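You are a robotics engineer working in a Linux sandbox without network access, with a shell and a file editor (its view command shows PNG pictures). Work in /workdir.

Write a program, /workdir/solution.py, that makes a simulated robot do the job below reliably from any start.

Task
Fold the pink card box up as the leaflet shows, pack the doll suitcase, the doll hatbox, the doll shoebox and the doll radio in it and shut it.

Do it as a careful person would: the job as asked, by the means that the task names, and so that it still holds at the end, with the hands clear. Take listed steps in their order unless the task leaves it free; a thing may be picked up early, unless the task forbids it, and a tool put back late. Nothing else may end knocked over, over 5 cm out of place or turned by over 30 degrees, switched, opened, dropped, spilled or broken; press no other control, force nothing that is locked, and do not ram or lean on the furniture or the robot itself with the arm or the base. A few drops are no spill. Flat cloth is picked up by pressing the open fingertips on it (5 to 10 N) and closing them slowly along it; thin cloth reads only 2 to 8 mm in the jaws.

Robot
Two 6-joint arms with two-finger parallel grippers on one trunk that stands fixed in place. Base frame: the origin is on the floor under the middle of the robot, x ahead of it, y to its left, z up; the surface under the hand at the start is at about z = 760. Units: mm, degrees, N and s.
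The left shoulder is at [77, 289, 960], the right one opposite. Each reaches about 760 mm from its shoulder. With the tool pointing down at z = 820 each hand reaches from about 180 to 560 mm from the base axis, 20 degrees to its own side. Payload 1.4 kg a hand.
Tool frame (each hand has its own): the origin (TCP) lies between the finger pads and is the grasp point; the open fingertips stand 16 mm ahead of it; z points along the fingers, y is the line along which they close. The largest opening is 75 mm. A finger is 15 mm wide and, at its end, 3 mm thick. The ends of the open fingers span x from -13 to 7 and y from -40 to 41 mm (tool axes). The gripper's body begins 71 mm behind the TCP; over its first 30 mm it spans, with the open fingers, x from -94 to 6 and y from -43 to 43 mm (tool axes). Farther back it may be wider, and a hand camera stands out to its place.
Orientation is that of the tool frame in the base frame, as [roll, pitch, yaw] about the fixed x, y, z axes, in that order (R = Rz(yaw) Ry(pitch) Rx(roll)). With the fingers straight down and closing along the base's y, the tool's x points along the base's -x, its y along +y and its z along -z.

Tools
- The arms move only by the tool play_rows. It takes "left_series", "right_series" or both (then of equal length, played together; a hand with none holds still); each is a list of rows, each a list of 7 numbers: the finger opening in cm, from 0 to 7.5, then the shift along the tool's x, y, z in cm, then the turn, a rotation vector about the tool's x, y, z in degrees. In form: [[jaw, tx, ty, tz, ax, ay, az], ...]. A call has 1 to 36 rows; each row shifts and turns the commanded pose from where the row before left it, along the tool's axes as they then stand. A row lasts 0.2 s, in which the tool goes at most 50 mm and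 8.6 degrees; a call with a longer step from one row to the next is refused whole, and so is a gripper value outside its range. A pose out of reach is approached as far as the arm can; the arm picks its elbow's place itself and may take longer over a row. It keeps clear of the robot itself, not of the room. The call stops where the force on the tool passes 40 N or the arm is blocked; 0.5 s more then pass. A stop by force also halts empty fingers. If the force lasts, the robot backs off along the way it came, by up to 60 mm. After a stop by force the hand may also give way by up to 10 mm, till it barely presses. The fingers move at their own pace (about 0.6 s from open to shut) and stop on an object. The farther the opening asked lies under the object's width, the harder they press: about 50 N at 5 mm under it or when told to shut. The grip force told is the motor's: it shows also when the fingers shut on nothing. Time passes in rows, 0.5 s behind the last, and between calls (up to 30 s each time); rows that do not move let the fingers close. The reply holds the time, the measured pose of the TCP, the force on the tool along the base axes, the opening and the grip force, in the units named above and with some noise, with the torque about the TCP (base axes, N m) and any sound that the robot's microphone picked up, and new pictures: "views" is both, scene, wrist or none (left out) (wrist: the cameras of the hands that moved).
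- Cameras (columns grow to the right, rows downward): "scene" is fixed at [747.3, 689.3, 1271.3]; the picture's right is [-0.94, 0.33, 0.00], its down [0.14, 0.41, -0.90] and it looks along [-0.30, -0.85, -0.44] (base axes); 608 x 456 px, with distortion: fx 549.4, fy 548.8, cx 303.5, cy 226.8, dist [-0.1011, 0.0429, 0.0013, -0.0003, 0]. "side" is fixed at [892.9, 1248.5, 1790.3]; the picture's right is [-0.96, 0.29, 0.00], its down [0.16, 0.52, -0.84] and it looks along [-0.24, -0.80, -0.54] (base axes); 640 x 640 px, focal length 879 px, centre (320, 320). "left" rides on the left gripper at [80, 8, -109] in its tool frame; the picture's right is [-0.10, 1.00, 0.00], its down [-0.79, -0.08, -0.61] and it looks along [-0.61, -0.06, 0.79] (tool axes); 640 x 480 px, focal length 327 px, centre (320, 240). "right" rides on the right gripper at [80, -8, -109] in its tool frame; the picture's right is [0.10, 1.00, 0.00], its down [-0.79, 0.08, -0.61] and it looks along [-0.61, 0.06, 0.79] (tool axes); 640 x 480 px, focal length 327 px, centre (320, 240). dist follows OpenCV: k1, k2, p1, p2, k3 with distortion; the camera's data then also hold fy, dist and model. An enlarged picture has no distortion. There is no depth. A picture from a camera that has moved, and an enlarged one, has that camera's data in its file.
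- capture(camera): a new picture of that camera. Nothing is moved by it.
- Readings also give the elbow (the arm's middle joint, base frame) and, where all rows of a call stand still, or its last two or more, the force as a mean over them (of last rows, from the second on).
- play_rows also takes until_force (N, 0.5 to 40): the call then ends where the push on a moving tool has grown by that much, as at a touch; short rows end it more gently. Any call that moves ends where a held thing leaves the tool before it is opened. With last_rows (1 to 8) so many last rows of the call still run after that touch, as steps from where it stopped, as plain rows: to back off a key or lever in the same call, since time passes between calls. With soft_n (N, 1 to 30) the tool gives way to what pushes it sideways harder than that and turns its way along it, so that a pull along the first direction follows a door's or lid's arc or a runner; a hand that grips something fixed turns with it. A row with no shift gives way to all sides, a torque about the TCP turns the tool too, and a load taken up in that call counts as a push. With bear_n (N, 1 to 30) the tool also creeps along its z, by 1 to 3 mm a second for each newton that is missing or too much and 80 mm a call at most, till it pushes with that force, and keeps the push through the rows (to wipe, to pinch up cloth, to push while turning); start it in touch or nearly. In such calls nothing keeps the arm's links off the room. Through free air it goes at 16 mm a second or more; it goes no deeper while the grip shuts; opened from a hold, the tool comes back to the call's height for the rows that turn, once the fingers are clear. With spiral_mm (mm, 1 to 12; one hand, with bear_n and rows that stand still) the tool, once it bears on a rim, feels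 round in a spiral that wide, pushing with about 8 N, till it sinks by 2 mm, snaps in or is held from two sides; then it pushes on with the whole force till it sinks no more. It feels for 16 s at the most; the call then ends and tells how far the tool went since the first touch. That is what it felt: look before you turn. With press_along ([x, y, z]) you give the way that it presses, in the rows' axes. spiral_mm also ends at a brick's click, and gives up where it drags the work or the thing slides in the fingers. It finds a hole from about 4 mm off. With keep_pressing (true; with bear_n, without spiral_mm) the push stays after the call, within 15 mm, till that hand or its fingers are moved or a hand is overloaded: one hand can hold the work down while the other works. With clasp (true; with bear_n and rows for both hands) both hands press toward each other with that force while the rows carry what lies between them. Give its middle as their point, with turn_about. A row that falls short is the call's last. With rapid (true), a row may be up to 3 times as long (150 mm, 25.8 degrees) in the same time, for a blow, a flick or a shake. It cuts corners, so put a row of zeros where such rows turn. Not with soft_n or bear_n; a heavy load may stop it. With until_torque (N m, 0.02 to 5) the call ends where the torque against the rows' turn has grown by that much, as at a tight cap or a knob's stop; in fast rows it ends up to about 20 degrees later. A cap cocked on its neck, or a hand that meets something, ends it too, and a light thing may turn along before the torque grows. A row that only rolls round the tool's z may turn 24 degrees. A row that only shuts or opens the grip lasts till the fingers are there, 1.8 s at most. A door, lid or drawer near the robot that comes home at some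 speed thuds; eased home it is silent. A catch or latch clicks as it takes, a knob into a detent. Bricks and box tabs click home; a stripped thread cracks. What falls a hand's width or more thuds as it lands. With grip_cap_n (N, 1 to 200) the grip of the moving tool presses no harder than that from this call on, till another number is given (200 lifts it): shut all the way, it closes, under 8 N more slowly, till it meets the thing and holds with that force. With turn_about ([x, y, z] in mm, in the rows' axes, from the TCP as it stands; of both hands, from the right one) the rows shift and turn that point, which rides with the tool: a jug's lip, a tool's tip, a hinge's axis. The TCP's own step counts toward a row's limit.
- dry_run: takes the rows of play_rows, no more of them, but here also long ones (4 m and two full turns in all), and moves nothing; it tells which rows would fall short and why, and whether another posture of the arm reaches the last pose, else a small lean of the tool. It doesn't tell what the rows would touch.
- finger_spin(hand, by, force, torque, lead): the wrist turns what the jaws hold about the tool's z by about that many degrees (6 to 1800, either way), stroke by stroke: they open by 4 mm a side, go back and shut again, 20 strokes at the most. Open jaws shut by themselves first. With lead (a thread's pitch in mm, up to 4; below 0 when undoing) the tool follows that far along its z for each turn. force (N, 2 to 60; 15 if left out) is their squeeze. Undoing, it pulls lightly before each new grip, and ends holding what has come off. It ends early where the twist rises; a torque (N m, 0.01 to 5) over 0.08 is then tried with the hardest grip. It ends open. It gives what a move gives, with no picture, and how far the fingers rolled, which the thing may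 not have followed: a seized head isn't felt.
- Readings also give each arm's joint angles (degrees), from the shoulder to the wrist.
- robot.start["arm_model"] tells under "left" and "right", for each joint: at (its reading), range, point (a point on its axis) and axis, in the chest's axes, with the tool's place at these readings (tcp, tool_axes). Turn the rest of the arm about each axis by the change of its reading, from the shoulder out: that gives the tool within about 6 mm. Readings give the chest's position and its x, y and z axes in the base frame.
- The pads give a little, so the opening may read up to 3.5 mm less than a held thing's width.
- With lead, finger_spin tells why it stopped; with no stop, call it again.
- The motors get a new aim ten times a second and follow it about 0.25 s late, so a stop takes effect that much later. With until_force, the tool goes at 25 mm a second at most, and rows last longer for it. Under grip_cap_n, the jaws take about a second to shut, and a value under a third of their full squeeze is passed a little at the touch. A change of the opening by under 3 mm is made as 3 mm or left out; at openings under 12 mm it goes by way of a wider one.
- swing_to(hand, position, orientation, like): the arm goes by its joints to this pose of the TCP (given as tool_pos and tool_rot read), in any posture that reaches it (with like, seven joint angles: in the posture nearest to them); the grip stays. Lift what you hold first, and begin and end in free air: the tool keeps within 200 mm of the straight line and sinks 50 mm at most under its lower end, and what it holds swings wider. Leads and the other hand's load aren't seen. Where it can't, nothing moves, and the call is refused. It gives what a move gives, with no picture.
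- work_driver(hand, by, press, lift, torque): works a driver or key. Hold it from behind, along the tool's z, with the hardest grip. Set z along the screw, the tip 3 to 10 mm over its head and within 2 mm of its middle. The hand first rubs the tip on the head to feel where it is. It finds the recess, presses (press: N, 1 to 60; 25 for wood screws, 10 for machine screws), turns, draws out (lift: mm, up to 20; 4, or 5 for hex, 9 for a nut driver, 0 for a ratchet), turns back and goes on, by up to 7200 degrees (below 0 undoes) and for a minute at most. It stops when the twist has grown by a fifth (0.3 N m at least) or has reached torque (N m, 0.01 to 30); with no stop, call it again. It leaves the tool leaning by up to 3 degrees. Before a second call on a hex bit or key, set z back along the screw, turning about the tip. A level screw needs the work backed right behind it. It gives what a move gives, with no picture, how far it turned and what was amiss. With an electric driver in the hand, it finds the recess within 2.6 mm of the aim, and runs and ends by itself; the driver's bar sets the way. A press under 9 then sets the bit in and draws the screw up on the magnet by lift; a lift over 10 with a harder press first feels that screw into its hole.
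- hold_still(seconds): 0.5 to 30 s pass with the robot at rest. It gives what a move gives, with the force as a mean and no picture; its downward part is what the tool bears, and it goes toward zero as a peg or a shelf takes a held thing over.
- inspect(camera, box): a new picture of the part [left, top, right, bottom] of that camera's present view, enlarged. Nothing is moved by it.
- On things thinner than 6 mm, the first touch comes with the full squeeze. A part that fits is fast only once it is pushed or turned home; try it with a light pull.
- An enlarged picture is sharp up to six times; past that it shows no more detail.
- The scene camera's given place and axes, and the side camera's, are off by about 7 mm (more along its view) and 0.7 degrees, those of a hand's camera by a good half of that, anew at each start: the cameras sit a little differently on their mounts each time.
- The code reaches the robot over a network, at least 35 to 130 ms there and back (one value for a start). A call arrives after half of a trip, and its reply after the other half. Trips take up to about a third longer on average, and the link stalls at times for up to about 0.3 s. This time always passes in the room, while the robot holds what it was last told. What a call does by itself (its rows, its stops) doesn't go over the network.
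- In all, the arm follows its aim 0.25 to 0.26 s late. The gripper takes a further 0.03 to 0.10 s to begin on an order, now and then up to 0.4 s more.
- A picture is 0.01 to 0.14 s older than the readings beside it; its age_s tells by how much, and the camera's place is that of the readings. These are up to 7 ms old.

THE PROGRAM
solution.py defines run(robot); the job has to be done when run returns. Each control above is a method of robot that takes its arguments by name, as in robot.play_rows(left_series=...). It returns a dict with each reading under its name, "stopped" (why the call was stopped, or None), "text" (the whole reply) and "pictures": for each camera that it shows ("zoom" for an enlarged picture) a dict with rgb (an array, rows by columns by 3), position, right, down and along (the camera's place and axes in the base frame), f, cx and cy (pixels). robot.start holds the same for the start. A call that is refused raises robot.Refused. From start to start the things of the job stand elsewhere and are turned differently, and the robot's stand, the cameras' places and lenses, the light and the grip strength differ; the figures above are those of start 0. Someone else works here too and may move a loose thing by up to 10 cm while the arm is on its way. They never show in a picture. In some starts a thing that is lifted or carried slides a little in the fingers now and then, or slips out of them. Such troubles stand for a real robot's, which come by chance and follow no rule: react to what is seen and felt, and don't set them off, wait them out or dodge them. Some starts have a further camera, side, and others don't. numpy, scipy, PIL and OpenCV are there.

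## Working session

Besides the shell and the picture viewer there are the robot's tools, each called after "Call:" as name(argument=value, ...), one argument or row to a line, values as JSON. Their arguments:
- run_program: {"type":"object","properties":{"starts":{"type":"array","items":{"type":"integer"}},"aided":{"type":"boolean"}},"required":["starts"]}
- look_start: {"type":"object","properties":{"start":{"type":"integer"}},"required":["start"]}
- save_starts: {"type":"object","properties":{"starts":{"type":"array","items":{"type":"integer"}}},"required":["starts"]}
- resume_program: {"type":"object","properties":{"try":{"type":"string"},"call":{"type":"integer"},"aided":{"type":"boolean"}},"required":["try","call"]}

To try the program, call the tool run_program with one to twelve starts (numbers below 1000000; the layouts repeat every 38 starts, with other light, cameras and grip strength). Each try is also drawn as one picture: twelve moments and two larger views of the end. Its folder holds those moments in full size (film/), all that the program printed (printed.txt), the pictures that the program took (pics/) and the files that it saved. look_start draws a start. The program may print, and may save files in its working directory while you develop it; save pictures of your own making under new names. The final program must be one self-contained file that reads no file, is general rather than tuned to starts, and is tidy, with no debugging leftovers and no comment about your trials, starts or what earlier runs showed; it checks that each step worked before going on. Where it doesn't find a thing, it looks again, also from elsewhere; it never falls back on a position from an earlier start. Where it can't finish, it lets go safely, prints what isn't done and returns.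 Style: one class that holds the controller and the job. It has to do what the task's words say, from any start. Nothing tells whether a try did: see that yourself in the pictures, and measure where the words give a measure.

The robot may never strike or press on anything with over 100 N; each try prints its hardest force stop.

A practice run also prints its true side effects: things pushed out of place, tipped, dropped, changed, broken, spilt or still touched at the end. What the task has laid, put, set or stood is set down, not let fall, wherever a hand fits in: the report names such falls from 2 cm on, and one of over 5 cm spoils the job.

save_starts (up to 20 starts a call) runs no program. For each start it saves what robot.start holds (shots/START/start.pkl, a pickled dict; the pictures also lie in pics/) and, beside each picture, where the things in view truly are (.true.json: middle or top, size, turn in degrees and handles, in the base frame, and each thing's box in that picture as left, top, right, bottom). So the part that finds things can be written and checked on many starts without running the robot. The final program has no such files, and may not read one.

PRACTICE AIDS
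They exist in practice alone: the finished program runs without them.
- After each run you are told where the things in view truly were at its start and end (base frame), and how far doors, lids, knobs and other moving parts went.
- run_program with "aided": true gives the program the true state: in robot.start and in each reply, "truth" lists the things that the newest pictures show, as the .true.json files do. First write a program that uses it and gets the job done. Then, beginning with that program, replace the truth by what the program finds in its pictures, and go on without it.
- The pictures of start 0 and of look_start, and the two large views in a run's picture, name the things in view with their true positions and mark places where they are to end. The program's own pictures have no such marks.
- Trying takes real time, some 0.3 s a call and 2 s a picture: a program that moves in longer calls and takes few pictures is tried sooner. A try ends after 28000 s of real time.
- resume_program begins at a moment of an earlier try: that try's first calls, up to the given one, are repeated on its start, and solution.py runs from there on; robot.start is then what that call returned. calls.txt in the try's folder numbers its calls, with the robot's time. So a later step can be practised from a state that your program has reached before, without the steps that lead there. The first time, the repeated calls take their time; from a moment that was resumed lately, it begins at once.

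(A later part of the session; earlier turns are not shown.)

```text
truly, at the end (base frame, mm): pink card box middle [316.0, -77.0, 761.0], turned 167.0 degrees; doll suitcase middle [356.0, -105.0, 772.0], turned 62.0 degrees; pink card box inside top [315.0, -79.0, 763.0], turned 167.0 degrees; doll hatbox middle [263.0, -98.0, 772.0], turned -73.0 degrees; doll shoebox middle [271.0, -40.0, 772.0], turned -176.0 degrees; doll radio middle [362.0, -51.0, 771.0], turned -12.0 degrees; red dress doll right leg middle [239.0, -510.0, 858.0], turned to 66.0 degrees (shut 0.0, open 90.0); red dress doll right arm middle [247.0, -539.0, 876.0], turned to 45.5 degrees (shut 0.0, open 170.0); red dress doll left leg middle [243.0, -509.0, 837.0], turned to 25.0 degrees (shut 0.0, open 90.0); red dress doll middle [249.0, -544.0, 858.0], turned -141.0 degrees; toy swing middle [247.0, -530.0, 865.0], turned -125.0 degrees; red dress doll head middle [253.0, -564.0, 870.0], turned to 0.3 degrees (shut 0.0, open 50.0); swing seat middle [245.0, -519.0, 829.0], turned to 5.1 degrees (shut 0.0, open 45.0); red dress doll left arm middle [233.0, -550.0, 849.0], turned to 44.2 degrees (shut 0.0, open 170.0); pink card box back wall middle [300.0, -148.0, 786.0], turned to 87.6 degrees (shut 90.0, open 0.0); pink card box left back ear middle [368.0, -159.0, 785.0], turned to 90.1 degrees (shut 90.0, open 0.0)
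truly, parts that move: pink card box front wall turns from 90 (shut) to 0 (open) degrees: -0 at the start, -0 to 90.9 on the way, 89.5 at the end; pink card box wall top turns from 90 (shut) to 0 (open) degrees: -0 at the start, -0.5 to 97.1 on the way, 81.3 at the end; pink card box inner wall turns from 90 (shut) to 0 (open) degrees: 0 at the start, -0.3 to 108.1 on the way, 97.7 at the end; pink card box left front ear turns from 90 (shut) to 0 (open) degrees: -0 at the start, -78.9 to 172 on the way, 89.6 at the end; pink card box left side turns from 90 (shut) to 0 (open) degrees: 0 at the start, 0 to 161.6 on the way, 91.2 at the end; pink card box right front ear turns from 90 (shut) to 0 (open) degrees: -0 at the start, -55.6 to 172 on the way, 89.6 at the end; pink card box back wall turns from 90 (shut) to 0 (open) degrees: -0 at the start, -1.6 to 90.6 on the way, 87.6 at the end; pink card box right side turns from 90 (shut) to 0 (open) degrees: 0 at the start, 0 to 153.8 on the way, 91.3 at the end
the box isn't as it was
the box is folded, packed and shut
t=1769 real 2754 cpu 401

start 46: the program ran to its end; ended at 1697 s after 1142 calls; force stops 0; side effects: none; picture: runs/080_start46/film.png
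truly, at the start (base frame, mm): pink card box middle [286.0, -273.0, 761.0], turned -123.0 degrees; doll suitcase middle [527.0, -52.0, 773.0], turned 66.0 degrees; pink card box inside top [288.0, -274.0, 763.0], turned -123.0 degrees; doll hatbox middle [567.0, 31.0, 773.0], turned 62.0 degrees; doll shoebox middle [451.0, -11.0, 773.0], turned 55.0 degrees; doll radio middle [495.0, 70.0, 772.0], turned 68.0 degrees; pink card box left side middle [352.0, -172.0, 761.0], turned to 0.0 degrees (shut 90.0, open 0.0); pink card box back wall middle [366.0, -325.0, 761.0], turned to -0.0 degrees (shut 90.0, open 0.0); pink card box front wall middle [206.0, -220.0, 761.0], turned to -0.0 degrees (shut 90.0, open 0.0); pink card box left back ear middle [432.0, -224.0, 761.0], turned to 0.0 degrees (shut 90.0, open 0.0); pink card box wall top middle [183.0, -205.0, 761.0], turned to -0.0 degrees (shut 90.0, open 0.0); pink card box left front ear middle [271.0, -119.0, 761.0], turned to -0.0 degrees (shut 90.0, open 0.0); pink card box right side middle [220.0, -374.0, 761.0], turned to 0.0 degrees (shut 90.0, open 0.0); pink card box inner wall middle [161.0, -191.0, 761.0], turned to 0.0 degrees (shut 90.0, open 0.0); pink card box right back ear middle [300.0, -426.0, 761.0], turned to 0.0 degrees (shut 90.0, open 0.0); pink card box right front ear middle [139.0, -320.0, 761.0], turned to -0.0 degrees (shut 90.0, open 0.0)
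truly, at the end (base frame, mm): pink card box middle [344.0, -199.0, 761.0], turned -29.0 degrees; doll suitcase middle [397.0, -202.0, 772.0], turned -95.0 degrees; pink card box inside top [345.0, -198.0, 763.0], turned -29.0 degrees; doll hatbox middle [297.0, -189.0, 772.0], turned -153.0 degrees; doll shoebox middle [328.0, -141.0, 772.0], turned 160.0 degrees; doll radio middle [362.0, -250.0, 771.0], turned 148.0 degrees; pink card box wall top middle [311.0, -259.0, 810.0], turned to 81.0 degrees (shut 90.0, open 0.0); pink card box front wall middle [309.0, -262.0, 786.0], turned to 89.5 degrees (shut 90.0, open 0.0); pink card box inner wall middle [313.0, -256.0, 787.0], turned to 98.1 degrees (shut 90.0, open 0.0); pink card box lid flap middle [315.0, -252.0, 787.0], turned to 86.0 degrees (shut 90.0, open 0.0); red dress doll right leg middle [257.0, -570.0, 858.0], turned to 66.0 degrees (shut 0.0, open 90.0); pink card box right front ear middle [370.0, -291.0, 785.0], turned to 89.6 degrees (shut 90.0, open 0.0); pink card box lid middle [347.0, -193.0, 808.0], turned to 93.7 degrees (shut 90.0, open 0.0); pink card box left front ear middle [252.0, -227.0, 785.0], turned to 89.6 degrees (shut 90.0, open 0.0); red dress doll left leg middle [261.0, -570.0, 837.0], turned to 24.9 degrees (shut 0.0, open 90.0); red dress doll middle [269.0, -604.0, 858.0], turned -137.0 degrees
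truly, parts that move: pink card box left side turns from 90 (shut) to 0 (open) degrees: 0 at the start, 0 to 146.3 on the way, 91 at the end; pink card box back wall turns from 90 (shut) to 0 (open) degrees: -0 at the start, -2.8 to 90.6 on the way, 87.5 at the end; pink card box front wall turns from 90 (shut) to 0 (open) degrees: -0 at the start, -0 to 91.4 on the way, 89.5 at the end; pink card box left back ear turns from 90 (shut) to 0 (open) degrees: 0 at the start, -25.8 to 172 on the way, 89.7 at the end; pink card box wall top turns from 90 (shut) to 0 (open) degrees: -0 at the start, -0 to 97.5 on the way, 81 at the end; pink card box left front ear turns from 90 (shut) to 0 (open) degrees: -0 at the start, -25.8 to 172 on the way, 89.6 at the end; pink card box right side turns from 90 (shut) to 0 (open) degrees: 0 at the start, 0 to 159.2 on the way, 91.1 at the end; pink card box inner wall turns from 90 (shut) to 0 (open) degrees: 0 at the start, 0 to 107.1 on the way, 98.1 at the end
the box is folded, packed and shut
t=1697 real 2602 cpu 358

start 48: the program ran to its end; ended at 1941 s after 1262 calls; force stops 0; side effects: none; picture: runs/080_start48/film.png
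truly, at the start (base frame, mm): pink card box middle [468.0, -182.0, 761.0], turned -91.0 degrees; doll suitcase middle [510.0, 119.0, 773.0], turned 105.0 degrees; pink card box inside top [470.0, -182.0, 763.0], turned -91.0 degrees; doll hatbox middle [490.0, 209.0, 773.0], turned 101.0 degrees; doll shoebox middle [426.0, 103.0, 773.0], turned 94.0 degrees; doll radio middle [409.0, 194.0, 772.0], turned 107.0 degrees; pink card box inner wall middle [318.0, -179.0, 761.0], turned to 0.0 degrees (shut 90.0, open 0.0); pink card box wall top middle [345.0, -179.0, 761.0], turned to -0.0 degrees (shut 90.0, open 0.0); pink card box left front ear middle [373.0, -59.0, 761.0], turned to -0.0 degrees (shut 90.0, open 0.0); pink card box front wall middle [372.0, -180.0, 761.0], turned to -0.0 degrees (shut 90.0, open 0.0); pink card box left side middle [470.0, -61.0, 761.0], turned to 0.0 degrees (shut 90.0, open 0.0); pink card box right front ear middle [368.0, -300.0, 761.0], turned to -0.0 degrees (shut 90.0, open 0.0); sponge middle [600.0, 460.0, 776.0]; pink card box right side middle [466.0, -302.0, 761.0], turned to 0.0 degrees (shut 90.0, open 0.0); crayon middle [600.0, 576.0, 764.0], turned 2.0 degrees; crayon middle [606.0, 554.0, 764.0], turned 5.0 degrees
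truly, at the end (base frame, mm): pink card box middle [420.0, -66.0, 761.0], turned -176.0 degrees; doll suitcase middle [366.0, -57.0, 772.0], turned 78.0 degrees; doll hatbox middle [449.0, -42.0, 772.0], turned -59.0 degrees; pink card box right back ear middle [356.0, -139.0, 785.0], turned to 89.7 degrees (shut 90.0, open 0.0); pink card box back wall middle [425.0, -138.0, 786.0], turned to 87.5 degrees (shut 90.0, open 0.0); pink card box right lid wing middle [330.0, -77.0, 790.0], turned to 96.9 degrees (shut 90.0, open 0.0); pink card box right side middle [324.0, -73.0, 786.0], turned to 90.9 degrees (shut 90.0, open 0.0); pink card box lid middle [420.0, -73.0, 808.0], turned to 93.5 degrees (shut 90.0, open 0.0); small white tray middle [457.0, 157.0, 765.0], turned 101.0 degrees
truly, parts that move: pink card box inner wall turns from 90 (shut) to 0 (open) degrees: 0 at the start, 0 to 112.1 on the way, 90.2 at the end; pink card box wall top turns from 90 (shut) to 0 (open) degrees: -0 at the start, -0 to 97.7 on the way, 89 at the end; pink card box left front ear turns from 90 (shut) to 0 (open) degrees: -0 at the start, -78.9 to 172 on the way, 89.6 at the end; pink card box front wall turns from 90 (shut) to 0 (open) degrees: -0 at the start, -0 to 90.7 on the way, 89.4 at the end; pink card box left side turns from 90 (shut) to 0 (open) degrees: 0 at the start, 0 to 161.9 on the way, 91.6 at the end; pink card box right front ear turns from 90 (shut) to 0 (open) degrees: -0 at the start, -78.9 to 172 on the way, 89.6 at the end; pink card box right side turns from 90 (shut) to 0 (open) degrees: 0 at the start, 0 to 161.6 on the way, 90.9 at the end; pink card box left back ear turns from 90 (shut) to 0 (open) degrees: 0 at the start, -78.9 to 172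 on the way, 89.8 at the end
the box isn't as it was
the shoebox has moved
the box is folded, packed and shut
t=1941 real 2881 cpu 363

start 49: the program ran to its end; ended at 525 s after 271 calls; force stops 0; side effects: none; picture: runs/080_start49/film.png
truly, at the start (base frame, mm): pink card box middle [263.0, -173.0, 761.0], turned -161.0 degrees; doll suitcase middle [465.0, 8.0, 773.0], turned 46.0 degrees; pink card box inside top [264.0, -174.0, 763.0], turned -161.0 degrees; doll hatbox middle [531.0, 72.0, 773.0], turned 42.0 degrees; doll shoebox middle [407.0, 71.0, 773.0], turned 35.0 degrees; doll radio middle [476.0, 133.0, 772.0], turned 48.0 degrees; pink card box back wall middle [294.0, -263.0, 761.0], turned to -0.0 degrees (shut 90.0, open 0.0); pink card box left side middle [377.0, -134.0, 761.0], turned to 0.0 degrees (shut 90.0, open 0.0); pink card box front wall middle [232.0, -82.0, 761.0], turned to -0.0 degrees (shut 90.0, open 0.0); pink card box left back ear middle [408.0, -224.0, 761.0], turned to 0.0 degrees (shut 90.0, open 0.0); pink card box wall top middle [223.0, -56.0, 761.0], turned to -0.0 degrees (shut 90.0, open 0.0); pink card box left front ear middle [346.0, -41.0, 761.0], turned to -0.0 degrees (shut 90.0, open 0.0); pink card box right side middle [149.0, -212.0, 761.0], turned to 0.0 degrees (shut 90.0, open 0.0); pink card box inner wall middle [215.0, -31.0, 761.0], turned to 0.0 degrees (shut 90.0, open 0.0); pink card box right back ear middle [180.0, -302.0, 761.0], turned to 0.0 degrees (shut 90.0, open 0.0); pink card box lid middle [323.0, -349.0, 761.0], turned to 0.0 degrees (shut 90.0, open 0.0)
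truly, at the end (base frame, mm): pink card box middle [263.0, -172.0, 762.0], turned -161.0 degrees; doll suitcase middle [465.0, 8.0, 773.0], turned 46.0 degrees; pink card box inside top [263.0, -174.0, 763.0], turned -161.0 degrees; doll hatbox middle [531.0, 72.0, 773.0], turned 42.0 degrees; doll shoebox middle [407.0, 71.0, 773.0], turned 35.0 degrees; doll radio middle [476.0, 133.0, 772.0], turned 48.0 degrees; red dress doll right leg middle [204.0, -545.0, 858.0], turned to 66.0 degrees (shut 0.0, open 90.0); red dress doll left leg middle [208.0, -544.0, 837.0], turned to 25.0 degrees (shut 0.0, open 90.0); red dress doll middle [214.0, -579.0, 858.0], turned -141.0 degrees; pink card box lid middle [324.0, -348.0, 762.0], turned to -0.0 degrees (shut 90.0, open 0.0); toy swing middle [212.0, -565.0, 865.0], turned -125.0 degrees; red dress doll head middle [217.0, -599.0, 870.0], turned to 0.3 degrees (shut 0.0, open 50.0); pink card box right lid wing middle [221.0, -387.0, 762.0], turned to 0.0 degrees (shut 90.0, open 0.0); pink card box back wall middle [294.0, -263.0, 762.0], turned to 0.0 degrees (shut 90.0, open 0.0); swing seat middle [209.0, -554.0, 829.0], turned to 5.1 degrees (shut 0.0, open 45.0); pink card box left back ear middle [400.0, -218.0, 785.0], turned to -41.8 degrees (shut 90.0, open 0.0)
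truly, parts that move: pink card box back wall turns from 90 (shut) to 0 (open) degrees: -0 at the start, -0 to -0 on the way, 0 at the end; pink card box left side turns from 90 (shut) to 0 (open) degrees: 0 at the start, 0 to 161.7 on the way, 89.1 at the end; pink card box front wall turns from 90 (shut) to 0 (open) degrees: -0 at the start, -0 to -0 on the way, -0 at the end; pink card box left back ear turns from 90 (shut) to 0 (open) degrees: 0 at the start, -78.9 to 0 on the way, -41.8 at the end; pink card box wall top turns from 90 (shut) to 0 (open) degrees: -0 at the start, -0 to -0 on the way, -0 at the end; pink card box left front ear turns from 90 (shut) to 0 (open) degrees: -0 at the start, -78.9 to -0 on the way, -41.7 at the end; pink card box right side turns from 90 (shut) to 0 (open) degrees: 0 at the start, 0 to 0 on the way, 0 at the end; pink card box inner wall turns from 90 (shut) to 0 (open) degrees: 0 at the start, 0 to 0 on the way, -0 at the end
the box has no place where the arms reach it
the box has no place where the arms reach it
the box has no place where the arms reach it
the box has no place where the arms reach it
the box has no place where the arms reach it
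the box has no place where the arms reach it
the box has no place where the arms reach it
the box has no place where the arms reach it
the box has no place where the arms reach it
the box has no place where the arms reach it
the box has no place where the arms reach it
too much goes wrong
not done: sideR ajar, sideR, rearL, rearR, earL, earR, front ajar, front wall, wingL ajar, wingR ajar, flap ajar, wingL, wingR, flap, back wall, suitcase, hatbox, shoebox, radio, lid
t=525 real 1133 cpu 232

start 51: the program ran to its end; ended at 1772 s after 1180 calls; force stops 0; side effects: none; picture: runs/080_start51/film.png
truly, at the start (base frame, mm): pink card box middle [301.0, -158.0, 761.0], turned -128.0 degrees; doll suitcase middle [543.0, 121.0, 773.0], turned 148.0 degrees; pink card box inside top [302.0, -159.0, 763.0], turned -128.0 degrees; doll hatbox middle [466.0, 171.0, 773.0], turned 144.0 degrees; doll shoebox middle [493.0, 51.0, 773.0], turned 137.0 degrees; doll radio middle [418.0, 104.0, 772.0], turned 150.0 degrees; pink card box front wall middle [225.0, -99.0, 761.0], turned to -0.0 degrees (shut 90.0, open 0.0); pink card box left side middle [375.0, -63.0, 761.0], turned to 0.0 degrees (shut 90.0, open 0.0); pink card box wall top middle [204.0, -82.0, 761.0], turned to -0.0 degrees (shut 90.0, open 0.0); pink card box back wall middle [376.0, -217.0, 761.0], turned to -0.0 degrees (shut 90.0, open 0.0); pink card box left front ear middle [298.0, -3.0, 761.0], turned to -0.0 degrees (shut 90.0, open 0.0); pink card box inner wall middle [183.0, -65.0, 761.0], turned to 0.0 degrees (shut 90.0, open 0.0); pink card box right side middle [226.0, -253.0, 761.0], turned to 0.0 degrees (shut 90.0, open 0.0); pink card box left back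 ear middle [450.0, -122.0, 761.0], turned to 0.0 degrees (shut 90.0, open 0.0); pink card box right front ear middle [150.0, -193.0, 761.0], turned to -0.0 degrees (shut 90.0, open 0.0); pink card box right back ear middle [301.0, -311.0, 761.0], turned to 0.0 degrees (shut 90.0, open 0.0)
truly, at the end (base frame, mm): pink card box middle [352.0, -124.0, 761.0], turned -7.0 degrees; doll suitcase middle [401.0, -105.0, 772.0], turned -103.0 degrees; pink card box inside top [352.0, -122.0, 763.0], turned -7.0 degrees; doll hatbox middle [306.0, -132.0, 772.0], turned -47.0 degrees; doll shoebox middle [398.0, -162.0, 772.0], turned 175.0 degrees; doll radio middle [319.0, -77.0, 771.0], turned -9.0 degrees; red dress doll right leg middle [239.0, -510.0, 858.0], turned to 66.0 degrees (shut 0.0, open 90.0); red dress doll left leg middle [243.0, -509.0, 837.0], turned to 25.0 degrees (shut 0.0, open 90.0); red dress doll middle [249.0, -544.0, 858.0], turned -141.0 degrees; toy swing middle [247.0, -530.0, 865.0], turned -125.0 degrees; red dress doll head middle [253.0, -564.0, 870.0], turned to 0.3 degrees (shut 0.0, open 50.0); swing seat middle [245.0, -519.0, 829.0], turned to 5.1 degrees (shut 0.0, open 45.0); pink card box wall top middle [344.0, -192.0, 810.0], turned to 82.4 degrees (shut 90.0, open 0.0); pink card box front wall middle [344.0, -195.0, 786.0], turned to 89.5 degrees (shut 90.0, open 0.0); pink card box left front ear middle [278.0, -184.0, 785.0], turned to 89.6 degrees (shut 90.0, open 0.0); pink card box inner wall middle [345.0, -188.0, 787.0], turned to 96.7 degrees (shut 90.0, open 0.0)
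truly, parts that move: pink card box front wall turns from 90 (shut) to 0 (open) degrees: -0 at the start, -0 to 90.7 on the way, 89.5 at the end; pink card box left side turns from 90 (shut) to 0 (open) degrees: 0 at the start, 0 to 161.6 on the way, 91.6 at the end; pink card box wall top turns from 90 (shut) to 0 (open) degrees: -0 at the start, -0 to 97.5 on the way, 82.4 at the end; pink card box back wall turns from 90 (shut) to 0 (open) degrees: -0 at the start, -1.9 to 90.7 on the way, 87.6 at the end; pink card box left front ear turns from 90 (shut) to 0 (open) degrees: -0 at the start, -78.9 to 172 on the way, 89.6 at the end; pink card box inner wall turns from 90 (shut) to 0 (open) degrees: 0 at the start, 0 to 109.5 on the way, 96.7 at the end; pink card box right side turns from 90 (shut) to 0 (open) degrees: 0 at the start, 0 to 160.2 on the way, 91 at the end; pink card box left back ear turns from 90 (shut) to 0 (open) degrees: 0 at the start, -78.9 to 172 on the way, 92 at the end
the box isn't as it was
the box is folded, packed and shut
t=1772 real 2777 cpu 390

start 63: the program ran to its end; ended at 1758 s after 1245 calls; force stops 0; side effects: none; picture: runs/080_start63/film.png
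truly, at the start (base frame, mm): pink card box middle [397.0, -119.0, 761.0], turned -125.0 degrees; doll suitcase middle [655.0, 205.0, 773.0], turned 163.0 degrees; pink card box inside top [399.0, -120.0, 763.0], turned -125.0 degrees; doll hatbox middle [569.0, 234.0, 773.0], turned 159.0 degrees; doll shoebox middle [624.0, 125.0, 773.0], turned 152.0 degrees; doll radio middle [539.0, 158.0, 772.0], turned 165.0 degrees; pink card box wall top middle [297.0, -48.0, 761.0], turned to -0.0 degrees (shut 90.0, open 0.0); pink card box inner wall middle [275.0, -32.0, 761.0], turned to 0.0 degrees (shut 90.0, open 0.0); pink card box front wall middle [319.0, -64.0, 761.0], turned to -0.0 degrees (shut 90.0, open 0.0); pink card box right front ear middle [248.0, -161.0, 761.0], turned to -0.0 degrees (shut 90.0, open 0.0); pink card box right side middle [328.0, -218.0, 761.0], turned to 0.0 degrees (shut 90.0, open 0.0); pink card box left front ear middle [387.0, 36.0, 761.0], turned to -0.0 degrees (shut 90.0, open 0.0); pink card box left side middle [467.0, -20.0, 761.0], turned to 0.0 degrees (shut 90.0, open 0.0); pink card box back wall middle [475.0, -174.0, 761.0], turned to -0.0 degrees (shut 90.0, open 0.0); pink card box right back ear middle [406.0, -272.0, 761.0], turned to 0.0 degrees (shut 90.0, open 0.0); red dress doll right leg middle [345.0, -404.0, 858.0], turned to 66.0 degrees (shut 0.0, open 90.0)
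truly, at the end (base frame, mm): pink card box middle [407.0, -39.0, 761.0], turned 147.0 degrees; doll suitcase middle [457.0, -53.0, 772.0], turned 72.0 degrees; pink card box inside top [406.0, -41.0, 763.0], turned 147.0 degrees; doll hatbox middle [384.0, 9.0, 772.0], turned 89.0 degrees; doll shoebox middle [348.0, -28.0, 772.0], turned 39.0 degrees; doll radio middle [384.0, -62.0, 771.0], turned 43.0 degrees; red dress doll right leg middle [345.0, -404.0, 858.0], turned to 66.0 degrees (shut 0.0, open 90.0); red dress doll head middle [359.0, -458.0, 870.0], turned to 0.3 degrees (shut 0.0, open 50.0); red dress doll middle [355.0, -438.0, 858.0], turned -141.0 degrees; toy swing middle [353.0, -424.0, 865.0], turned -125.0 degrees; red dress doll left leg middle [349.0, -403.0, 837.0], turned to 25.0 degrees (shut 0.0, open 90.0); swing seat middle [351.0, -413.0, 829.0], turned to 5.1 degrees (shut 0.0, open 45.0); big doll right leg middle [230.0, -518.0, 772.0], turned to 0.7 degrees (shut 0.0, open 90.0); big doll left leg middle [219.0, -536.0, 772.0], turned to 0.8 degrees (shut 0.0, open 90.0); big doll right arm middle [322.0, -558.0, 772.0], turned to -4.0 degrees (shut 0.0, open 170.0); pink card box left back ear middle [427.0, -135.0, 785.0], turned to 89.7 degrees (shut 90.0, open 0.0)
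truly, parts that move: pink card box wall top turns from 90 (shut) to 0 (open) degrees: -0 at the start, -0 to 98 on the way, 88.5 at the end; pink card box inner wall turns from 90 (shut) to 0 (open) degrees: 0 at the start, 0 to 109.5 on the way, 90.6 at the end; pink card box front wall turns from 90 (shut) to 0 (open) degrees: -0 at the start, -0 to 90.9 on the way, 89.4 at the end; pink card box right front ear turns from 90 (shut) to 0 (open) degrees: -0 at the start, -78.9 to 172 on the way, 89.6 at the end; pink card box right side turns from 90 (shut) to 0 (open) degrees: 0 at the start, 0 to 161.8 on the way, 90.7 at the end; pink card box left front ear turns from 90 (shut) to 0 (open) degrees: -0 at the start, -78.9 to 172 on the way, 90.1 at the end; pink card box left side turns from 90 (shut) to 0 (open) degrees: 0 at the start, 0 to 161.6 on the way, 90.9 at the end; pink card box back wall turns from 90 (shut) to 0 (open) degrees: -0 at the start, -1 to 90.6 on the way, 87.6 at the end
the box is folded, packed and shut
t=1758 real 2721 cpu 379

start 66: the program did not end by itself; ended at 1541 s after 1004 calls; force stops 0; side effects: none; picture: runs/080_start66/film.png
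truly, at the start (base frame, mm): pink card box middle [363.0, -168.0, 761.0], turned -147.0 degrees; doll suitcase middle [476.0, 64.0, 773.0], turned -31.0 degrees; pink card box inside top [364.0, -170.0, 763.0], turned -147.0 degrees; doll hatbox middle [554.0, 15.0, 773.0], turned -35.0 degrees; doll shoebox middle [525.0, 135.0, 773.0], turned -42.0 degrees; doll radio middle [601.0, 82.0, 772.0], turned -29.0 degrees; pink card box front wall middle [311.0, -88.0, 761.0], turned to -0.0 degrees (shut 90.0, open 0.0); pink card box wall top middle [296.0, -65.0, 761.0], turned to -0.0 degrees (shut 90.0, open 0.0); pink card box inner wall middle [281.0, -43.0, 761.0], turned to 0.0 degrees (shut 90.0, open 0.0); pink card box right front ear middle [209.0, -153.0, 761.0], turned to -0.0 degrees (shut 90.0, open 0.0); pink card box right side middle [262.0, -234.0, 761.0], turned to 0.0 degrees (shut 90.0, open 0.0); pink card box left front ear middle [411.0, -21.0, 761.0], turned to -0.0 degrees (shut 90.0, open 0.0); pink card box left side middle [464.0, -102.0, 761.0], turned to 0.0 degrees (shut 90.0, open 0.0); pink card box back wall middle [416.0, -248.0, 761.0], turned to -0.0 degrees (shut 90.0, open 0.0); pink card box right back ear middle [315.0, -314.0, 761.0], turned to 0.0 degrees (shut 90.0, open 0.0); pink card box left back ear middle [516.0, -182.0, 761.0], turned to 0.0 degrees (shut 90.0, open 0.0)
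truly, at the end (base frame, mm): pink card box middle [360.0, -99.0, 761.0], turned -163.0 degrees; doll suitcase middle [311.0, -106.0, 772.0], turned -57.0 degrees; pink card box inside top [361.0, -101.0, 763.0], turned -163.0 degrees; doll hatbox middle [422.0, -117.0, 772.0], turned -75.0 degrees; doll shoebox middle [392.0, -58.0, 772.0], turned -175.0 degrees; doll radio middle [373.0, -111.0, 771.0], turned -86.0 degrees; pink card box wall top middle [340.0, -34.0, 810.0], turned to 81.1 degrees (shut 90.0, open 0.0); pink card box inner wall middle [341.0, -37.0, 787.0], turned to 98.0 degrees (shut 90.0, open 0.0); pink card box left back ear middle [447.0, -143.0, 785.0], turned to 92.2 degrees (shut 90.0, open 0.0); pink card box front wall middle [339.0, -31.0, 786.0], turned to 89.5 degrees (shut 90.0, open 0.0); pink card box left side middle [452.0, -70.0, 786.0], turned to 91.0 degrees (shut 90.0, open 0.0); pink card box back wall middle [388.0, -187.0, 774.0], turned to 32.3 degrees (shut 90.0, open 0.0); pink card box right back ear middle [315.0, -184.0, 785.0], turned to 92.4 degrees (shut 90.0, open 0.0); pink card box left front ear middle [404.0, -14.0, 785.0], turned to 89.6 degrees (shut 90.0, open 0.0); pink card box right side middle [269.0, -128.0, 786.0], turned to 91.6 degrees (shut 90.0, open 0.0); pink card box right front ear middle [276.0, -54.0, 785.0], turned to 89.6 degrees (shut 90.0, open 0.0)
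truly, parts that move: pink card box front wall turns from 90 (shut) to 0 (open) degrees: -0 at the start, -0 to 90.9 on the way, 89.5 at the end; pink card box wall top turns from 90 (shut) to 0 (open) degrees: -0 at the start, -0 to 97.6 on the way, 81.1 at the end; pink card box inner wall turns from 90 (shut) to 0 (open) degrees: 0 at the start, 0 to 112.3 on the way, 98 at the end; pink card box right front ear turns from 90 (shut) to 0 (open) degrees: -0 at the start, -61.4 to 172 on the way, 89.6 at the end; pink card box right side turns from 90 (shut) to 0 (open) degrees: 0 at the start, 0 to 155.6 on the way, 91.6 at the end; pink card box left front ear turns from 90 (shut) to 0 (open) degrees: -0 at the start, -78.9 to 172 on the way, 89.6 at the end; pink card box left side turns from 90 (shut) to 0 (open) degrees: 0 at the start, 0 to 161.5 on the way, 91 at the end; pink card box back wall turns from 90 (shut) to 0 (open) degrees: -0 at the start, -1 to 86.8 on the way, 32.3 at the end
the left arm would fall short: row 3, 4, 5, 6 (row 3: the arm would meet the other arm; short by 13.0 mm and 2.0 degrees; another posture of the arm reaches the last pose)
the right arm was stopped: stopped in row 16 (right hand): the held thing left the tool; the commanded pose is now the measured one
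```

```bash
cd /workdir/runs/080_start66; ls | grep -v -E '^(look|spot|at|sv)[0-9]' ; cat printed.txt | tail -5; tail -25 log.txt | cut -c1-200; tail -4 calls.txt; free -m; dmesg 2>/dev/null | tail -3
```

```text
calls.txt
film
film.png
log.txt
pics
printed.txt
room.pkl
solution.py
survey.pkl
the left arm would fall short: row 3, 4, 5, 6 (row 3: the arm would meet the other arm; short by 13.0 mm and 2.0 degrees; another posture of the arm reaches the last pose)
the right arm was stopped: stopped in row 16 (right hand): the held thing left the tool; the commanded pose is now the measured one
   item shoebox True [ 391.2  -59.8 1265.4    3.5] off [-0.8 -1.8] 0 z 772.0 tilt 0
ADVANCE call 969 ['radio']
      STEP radio
   chose left q [ 52.5  51.2  75.   29.4  76.9 -29.4] lean 25 at [-8.3 13.6 23.9] hold None 0s
   item radio True [602.  82. -29.   4.] off [2. 0.] 0 z 772.0 tilt 0
976 l carry tip [-279.3 -110.6   78. ] err [-0.5  0.2  0.3] F [ 0.5 -0.8  0.8] w 61.7  t=1503/2356
   item radio True [601.  79. -29.   4.] off [ 1. -3.] 0 z 772.0 tilt 0
979 l carry tip [-278.8 -107.    78.3] err [-1.8  1.2  0.7] F [-3.1  2.  -0.5] w 61.7  t=1505/2358
981 l lead tip [-287.4 -100.3   39.1] err [-4.4  1.4  5.7] F [-0.6  0.2  1. ] w 61.7  t=1508/2360
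      miss [ 4.4 -1.4 -5.7]
983 l lead tip [-278.1 -105.8   21.2] err [ 1.4 -3.  -7.7] F [-4.9  2.2  0.3] w 61.7  t=1510/2361
      miss [-4.9  4.2 12.3]
985 l lead tip [-285.5 -100.4   38.4] err [-2.1 -1.   1.6] F [ 2.5 -2.1 -0.1] w 61.7  t=1511/2362
      miss [ 2.5 -1.2 -5. ]
987 l lead tip [-286.2  -97.9   10.3] err [-1.3 -1.3  0.9] F [-0.3 -0.4  1.2] w 61.7  t=1514/2364
      miss [-0.3  0.  -0.3]
990 l carry tip [-275.7 -109.7   68.9] err [ 1.3 -1.5 -8.7] F [-2.9  2.8  0.1] w 29.4  t=1520/2369
   look 54 n4 q27  off [ 1.2 -1.7  0.3] 
1000 l set_down tip [-7.1 18.5  9.2] err [-0.5 -1.1 -1.1] F [-0.4 -0.9  0.6] w 29.4  t=1537/2393
1003 l set_down tip [-7.  18.8 73. ] err [-0.3 -0.8 -5.3] F [0.1 2.7 0. ] w 41.6  t=1541/2396
   item radio True [ 371.8 -110.8 1351.5    3.5] off [-1.2  0.2] -2 z 771.0 tilt 0
ADVANCE call 1004 ['lid']
      STEP lid
      STEP lid
      STEP lid
1001 1538.6 s play_rows
1002 1538.7 s dry_run
1003 1541.2 s play_rows
1004 1541.3 s capture
               total        used        free      shared  buff/cache   available
Mem:            3984         400        2826          13         997        3583
Swap:              0           0           0
```

```bash
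cd /workdir/dev; cat st.sh sh.sh; ./st.sh 080
```

```text
#!/bin/bash
# steps really taken, with sim time
for d in /workdir/runs/$1_start*; do echo -n "${d##*start}: "; awk '/STEP/{n=$2 substr($3,1,1); new=1} /slide from/{printf "SL%s ", $NF; new=0} /chose/&&new{printf "%s ", n; new=0} /item /&&new{printf "%s ", substr(n,1,4); new=0} /TROUBLE/{printf "!%s_%s_%s ", $3,$4,$5} match($0,/t=[0-9]+/){t=substr($0,RSTART+2,RLENGTH-2)+0; if(int(t/400)>k){k=int(t/400); printf "[%d] ", t}}' $d/log.txt | tr ' ' '\n' | uniq -c | awk '{printf "%s%s ", $2, ($1>1? "*" $1 : "")}'; echo; done
#!/bin/bash
# sh.sh RUN START 'pattern' before after [nth]
f=$(ls -d /workdir/runs/$1_start$2)/log.txt; n=$(grep -n "$3" $f | sed -n "${6:-1}p" | cut -d: -f1)
sed -n "$((n-$4>0?n-$4:1)),$((n+$5))p" $f | grep -v "miss \|ADVANCE" | uniq | sed -e 's/  */ /g' -e 's/t=\([0-9]*\)\/[0-9]*$/t\1/' -e 's/\[ /[/g' -e 's/\.[0-9]\b//g' -e 's/\. / /g' -e 's/\.\]/]/g' -e 's/array//' | cut -c1-${W:-170}
39: sideLa sideL sideRa [404] SL1 sideR rearL rearR earL earR fronta frontw [801] wingLa wingRa SL19 wingL wingR flapa flap SL20 [1215] SL1 SL3 backw suitcase hatbox shoebox radio SL1 lid [1600] !left_arm_was !box_has_no SL5 !box_has_no SL6 SL7 !box_has_no SL2 SL1 !box_has_no SL2 [2015] SL1 backw lid SL5 SL4 backw SL3 [2407] lid 
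40: sideLa sideRa sideL [406] sideR rearL rearR SL3 earL earR fronta SL2 frontw [806] wingLa wingRa SL18 wingL wingR flapa flap SL16 [1216] SL2 backw suitcase hatbox shoebox radio*2 !box_isn't_as lid [1613] 
42: sideLa sideRa sideR [400] sideLa sideL rearL rearR earL earR fronta frontw wingLa [803] wingRa SL16 wingL wingR flapa flap SL16 SL5 backw [1207] suitcase hatbox shoebox radio suitcase*2 lid [1600] !right_arm_would 
43: sideLa sideRa sideR [400] !box_has_no sideL rearL rearR earL earR rearR*2 fronta SL8 frontw [809] wingLa wingRa SL11 wingL wingR flapa flap SL10 [1228] backw suitcase hatbox shoebox radio lid 
44: sideLa*2 sideL SL3 [430] sideRa SL1 sideR rearL rearR earL earR SL2 fronta [816] frontw wingRa SL6 wingR wingLa SL13 wingL [1201] flapa flap SL2 SL15 !box_has_no SL19 SL14 SL7 SL18 [1603] wingR !box_isn't_as SL16 backw suitcase hatbox shoebox radio lid [2000] 
45: sideLa sideL sideRa SL3 [426] SL1 sideR rearL rearR !box_isn't_as rearR earL SL2 earR [800] fronta frontw wingRa wingLa SL20 wingL wingR flapa [1200] flap SL22 backw suitcase hatbox shoebox radio [1602] SL4 lid 
46: sideLa sideL SL3 sideRa [406] SL1 sideR rearL rearR earL SL2 earR fronta frontw [804] wingRa SL14 wingR wingLa flapa flap SL1 wingL [1217] SL18 backw suitcase hatbox shoebox radio SL16 lid [1601] 
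48: sideLa sideRa sideR [408] sideLa sideL rearR rearL earL earR rearR*2 [800] rearR !box_isn't_as rearR SL10 rearL fronta frontw wingLa wingRa SL12 [1229] wingL wingR flapa SL10 flap backw suitcase [1605] hatbox shoebox !shoebox_has_moved shoebox radio lid 
49: sideLa sideL !box_has_no*11 
51: sideLa*2 sideL SL2 [400] sideRa SL2 sideR rearL sideR !box_isn't_as rearR earL earR rearL [807] fronta frontw wingLa wingRa SL20 wingL flapa [1204] wingR flap SL22 backw suitcase hatbox shoebox radio [1602] SL18 lid 
63: sideLa sideL sideRa [413] sideR rearL rearR earL earR rearL fronta rearL*2 [800] SL2 frontw wingRa wingR SL17 wingLa wingL flapa flap [1204] SL18 SL2 backw suitcase hatbox shoebox radio SL7 lid [1605] 
66: sideLa sideL sideRa [404] sideR rearL rearR earL earR SL1 fronta frontw wingLa [802] wingRa SL18 wingL wingR !left_arm_would wingR flapa !right_arm_was flapa flap [1201] SL18 SL1 backw suitcase hatbox shoebox radio 
```

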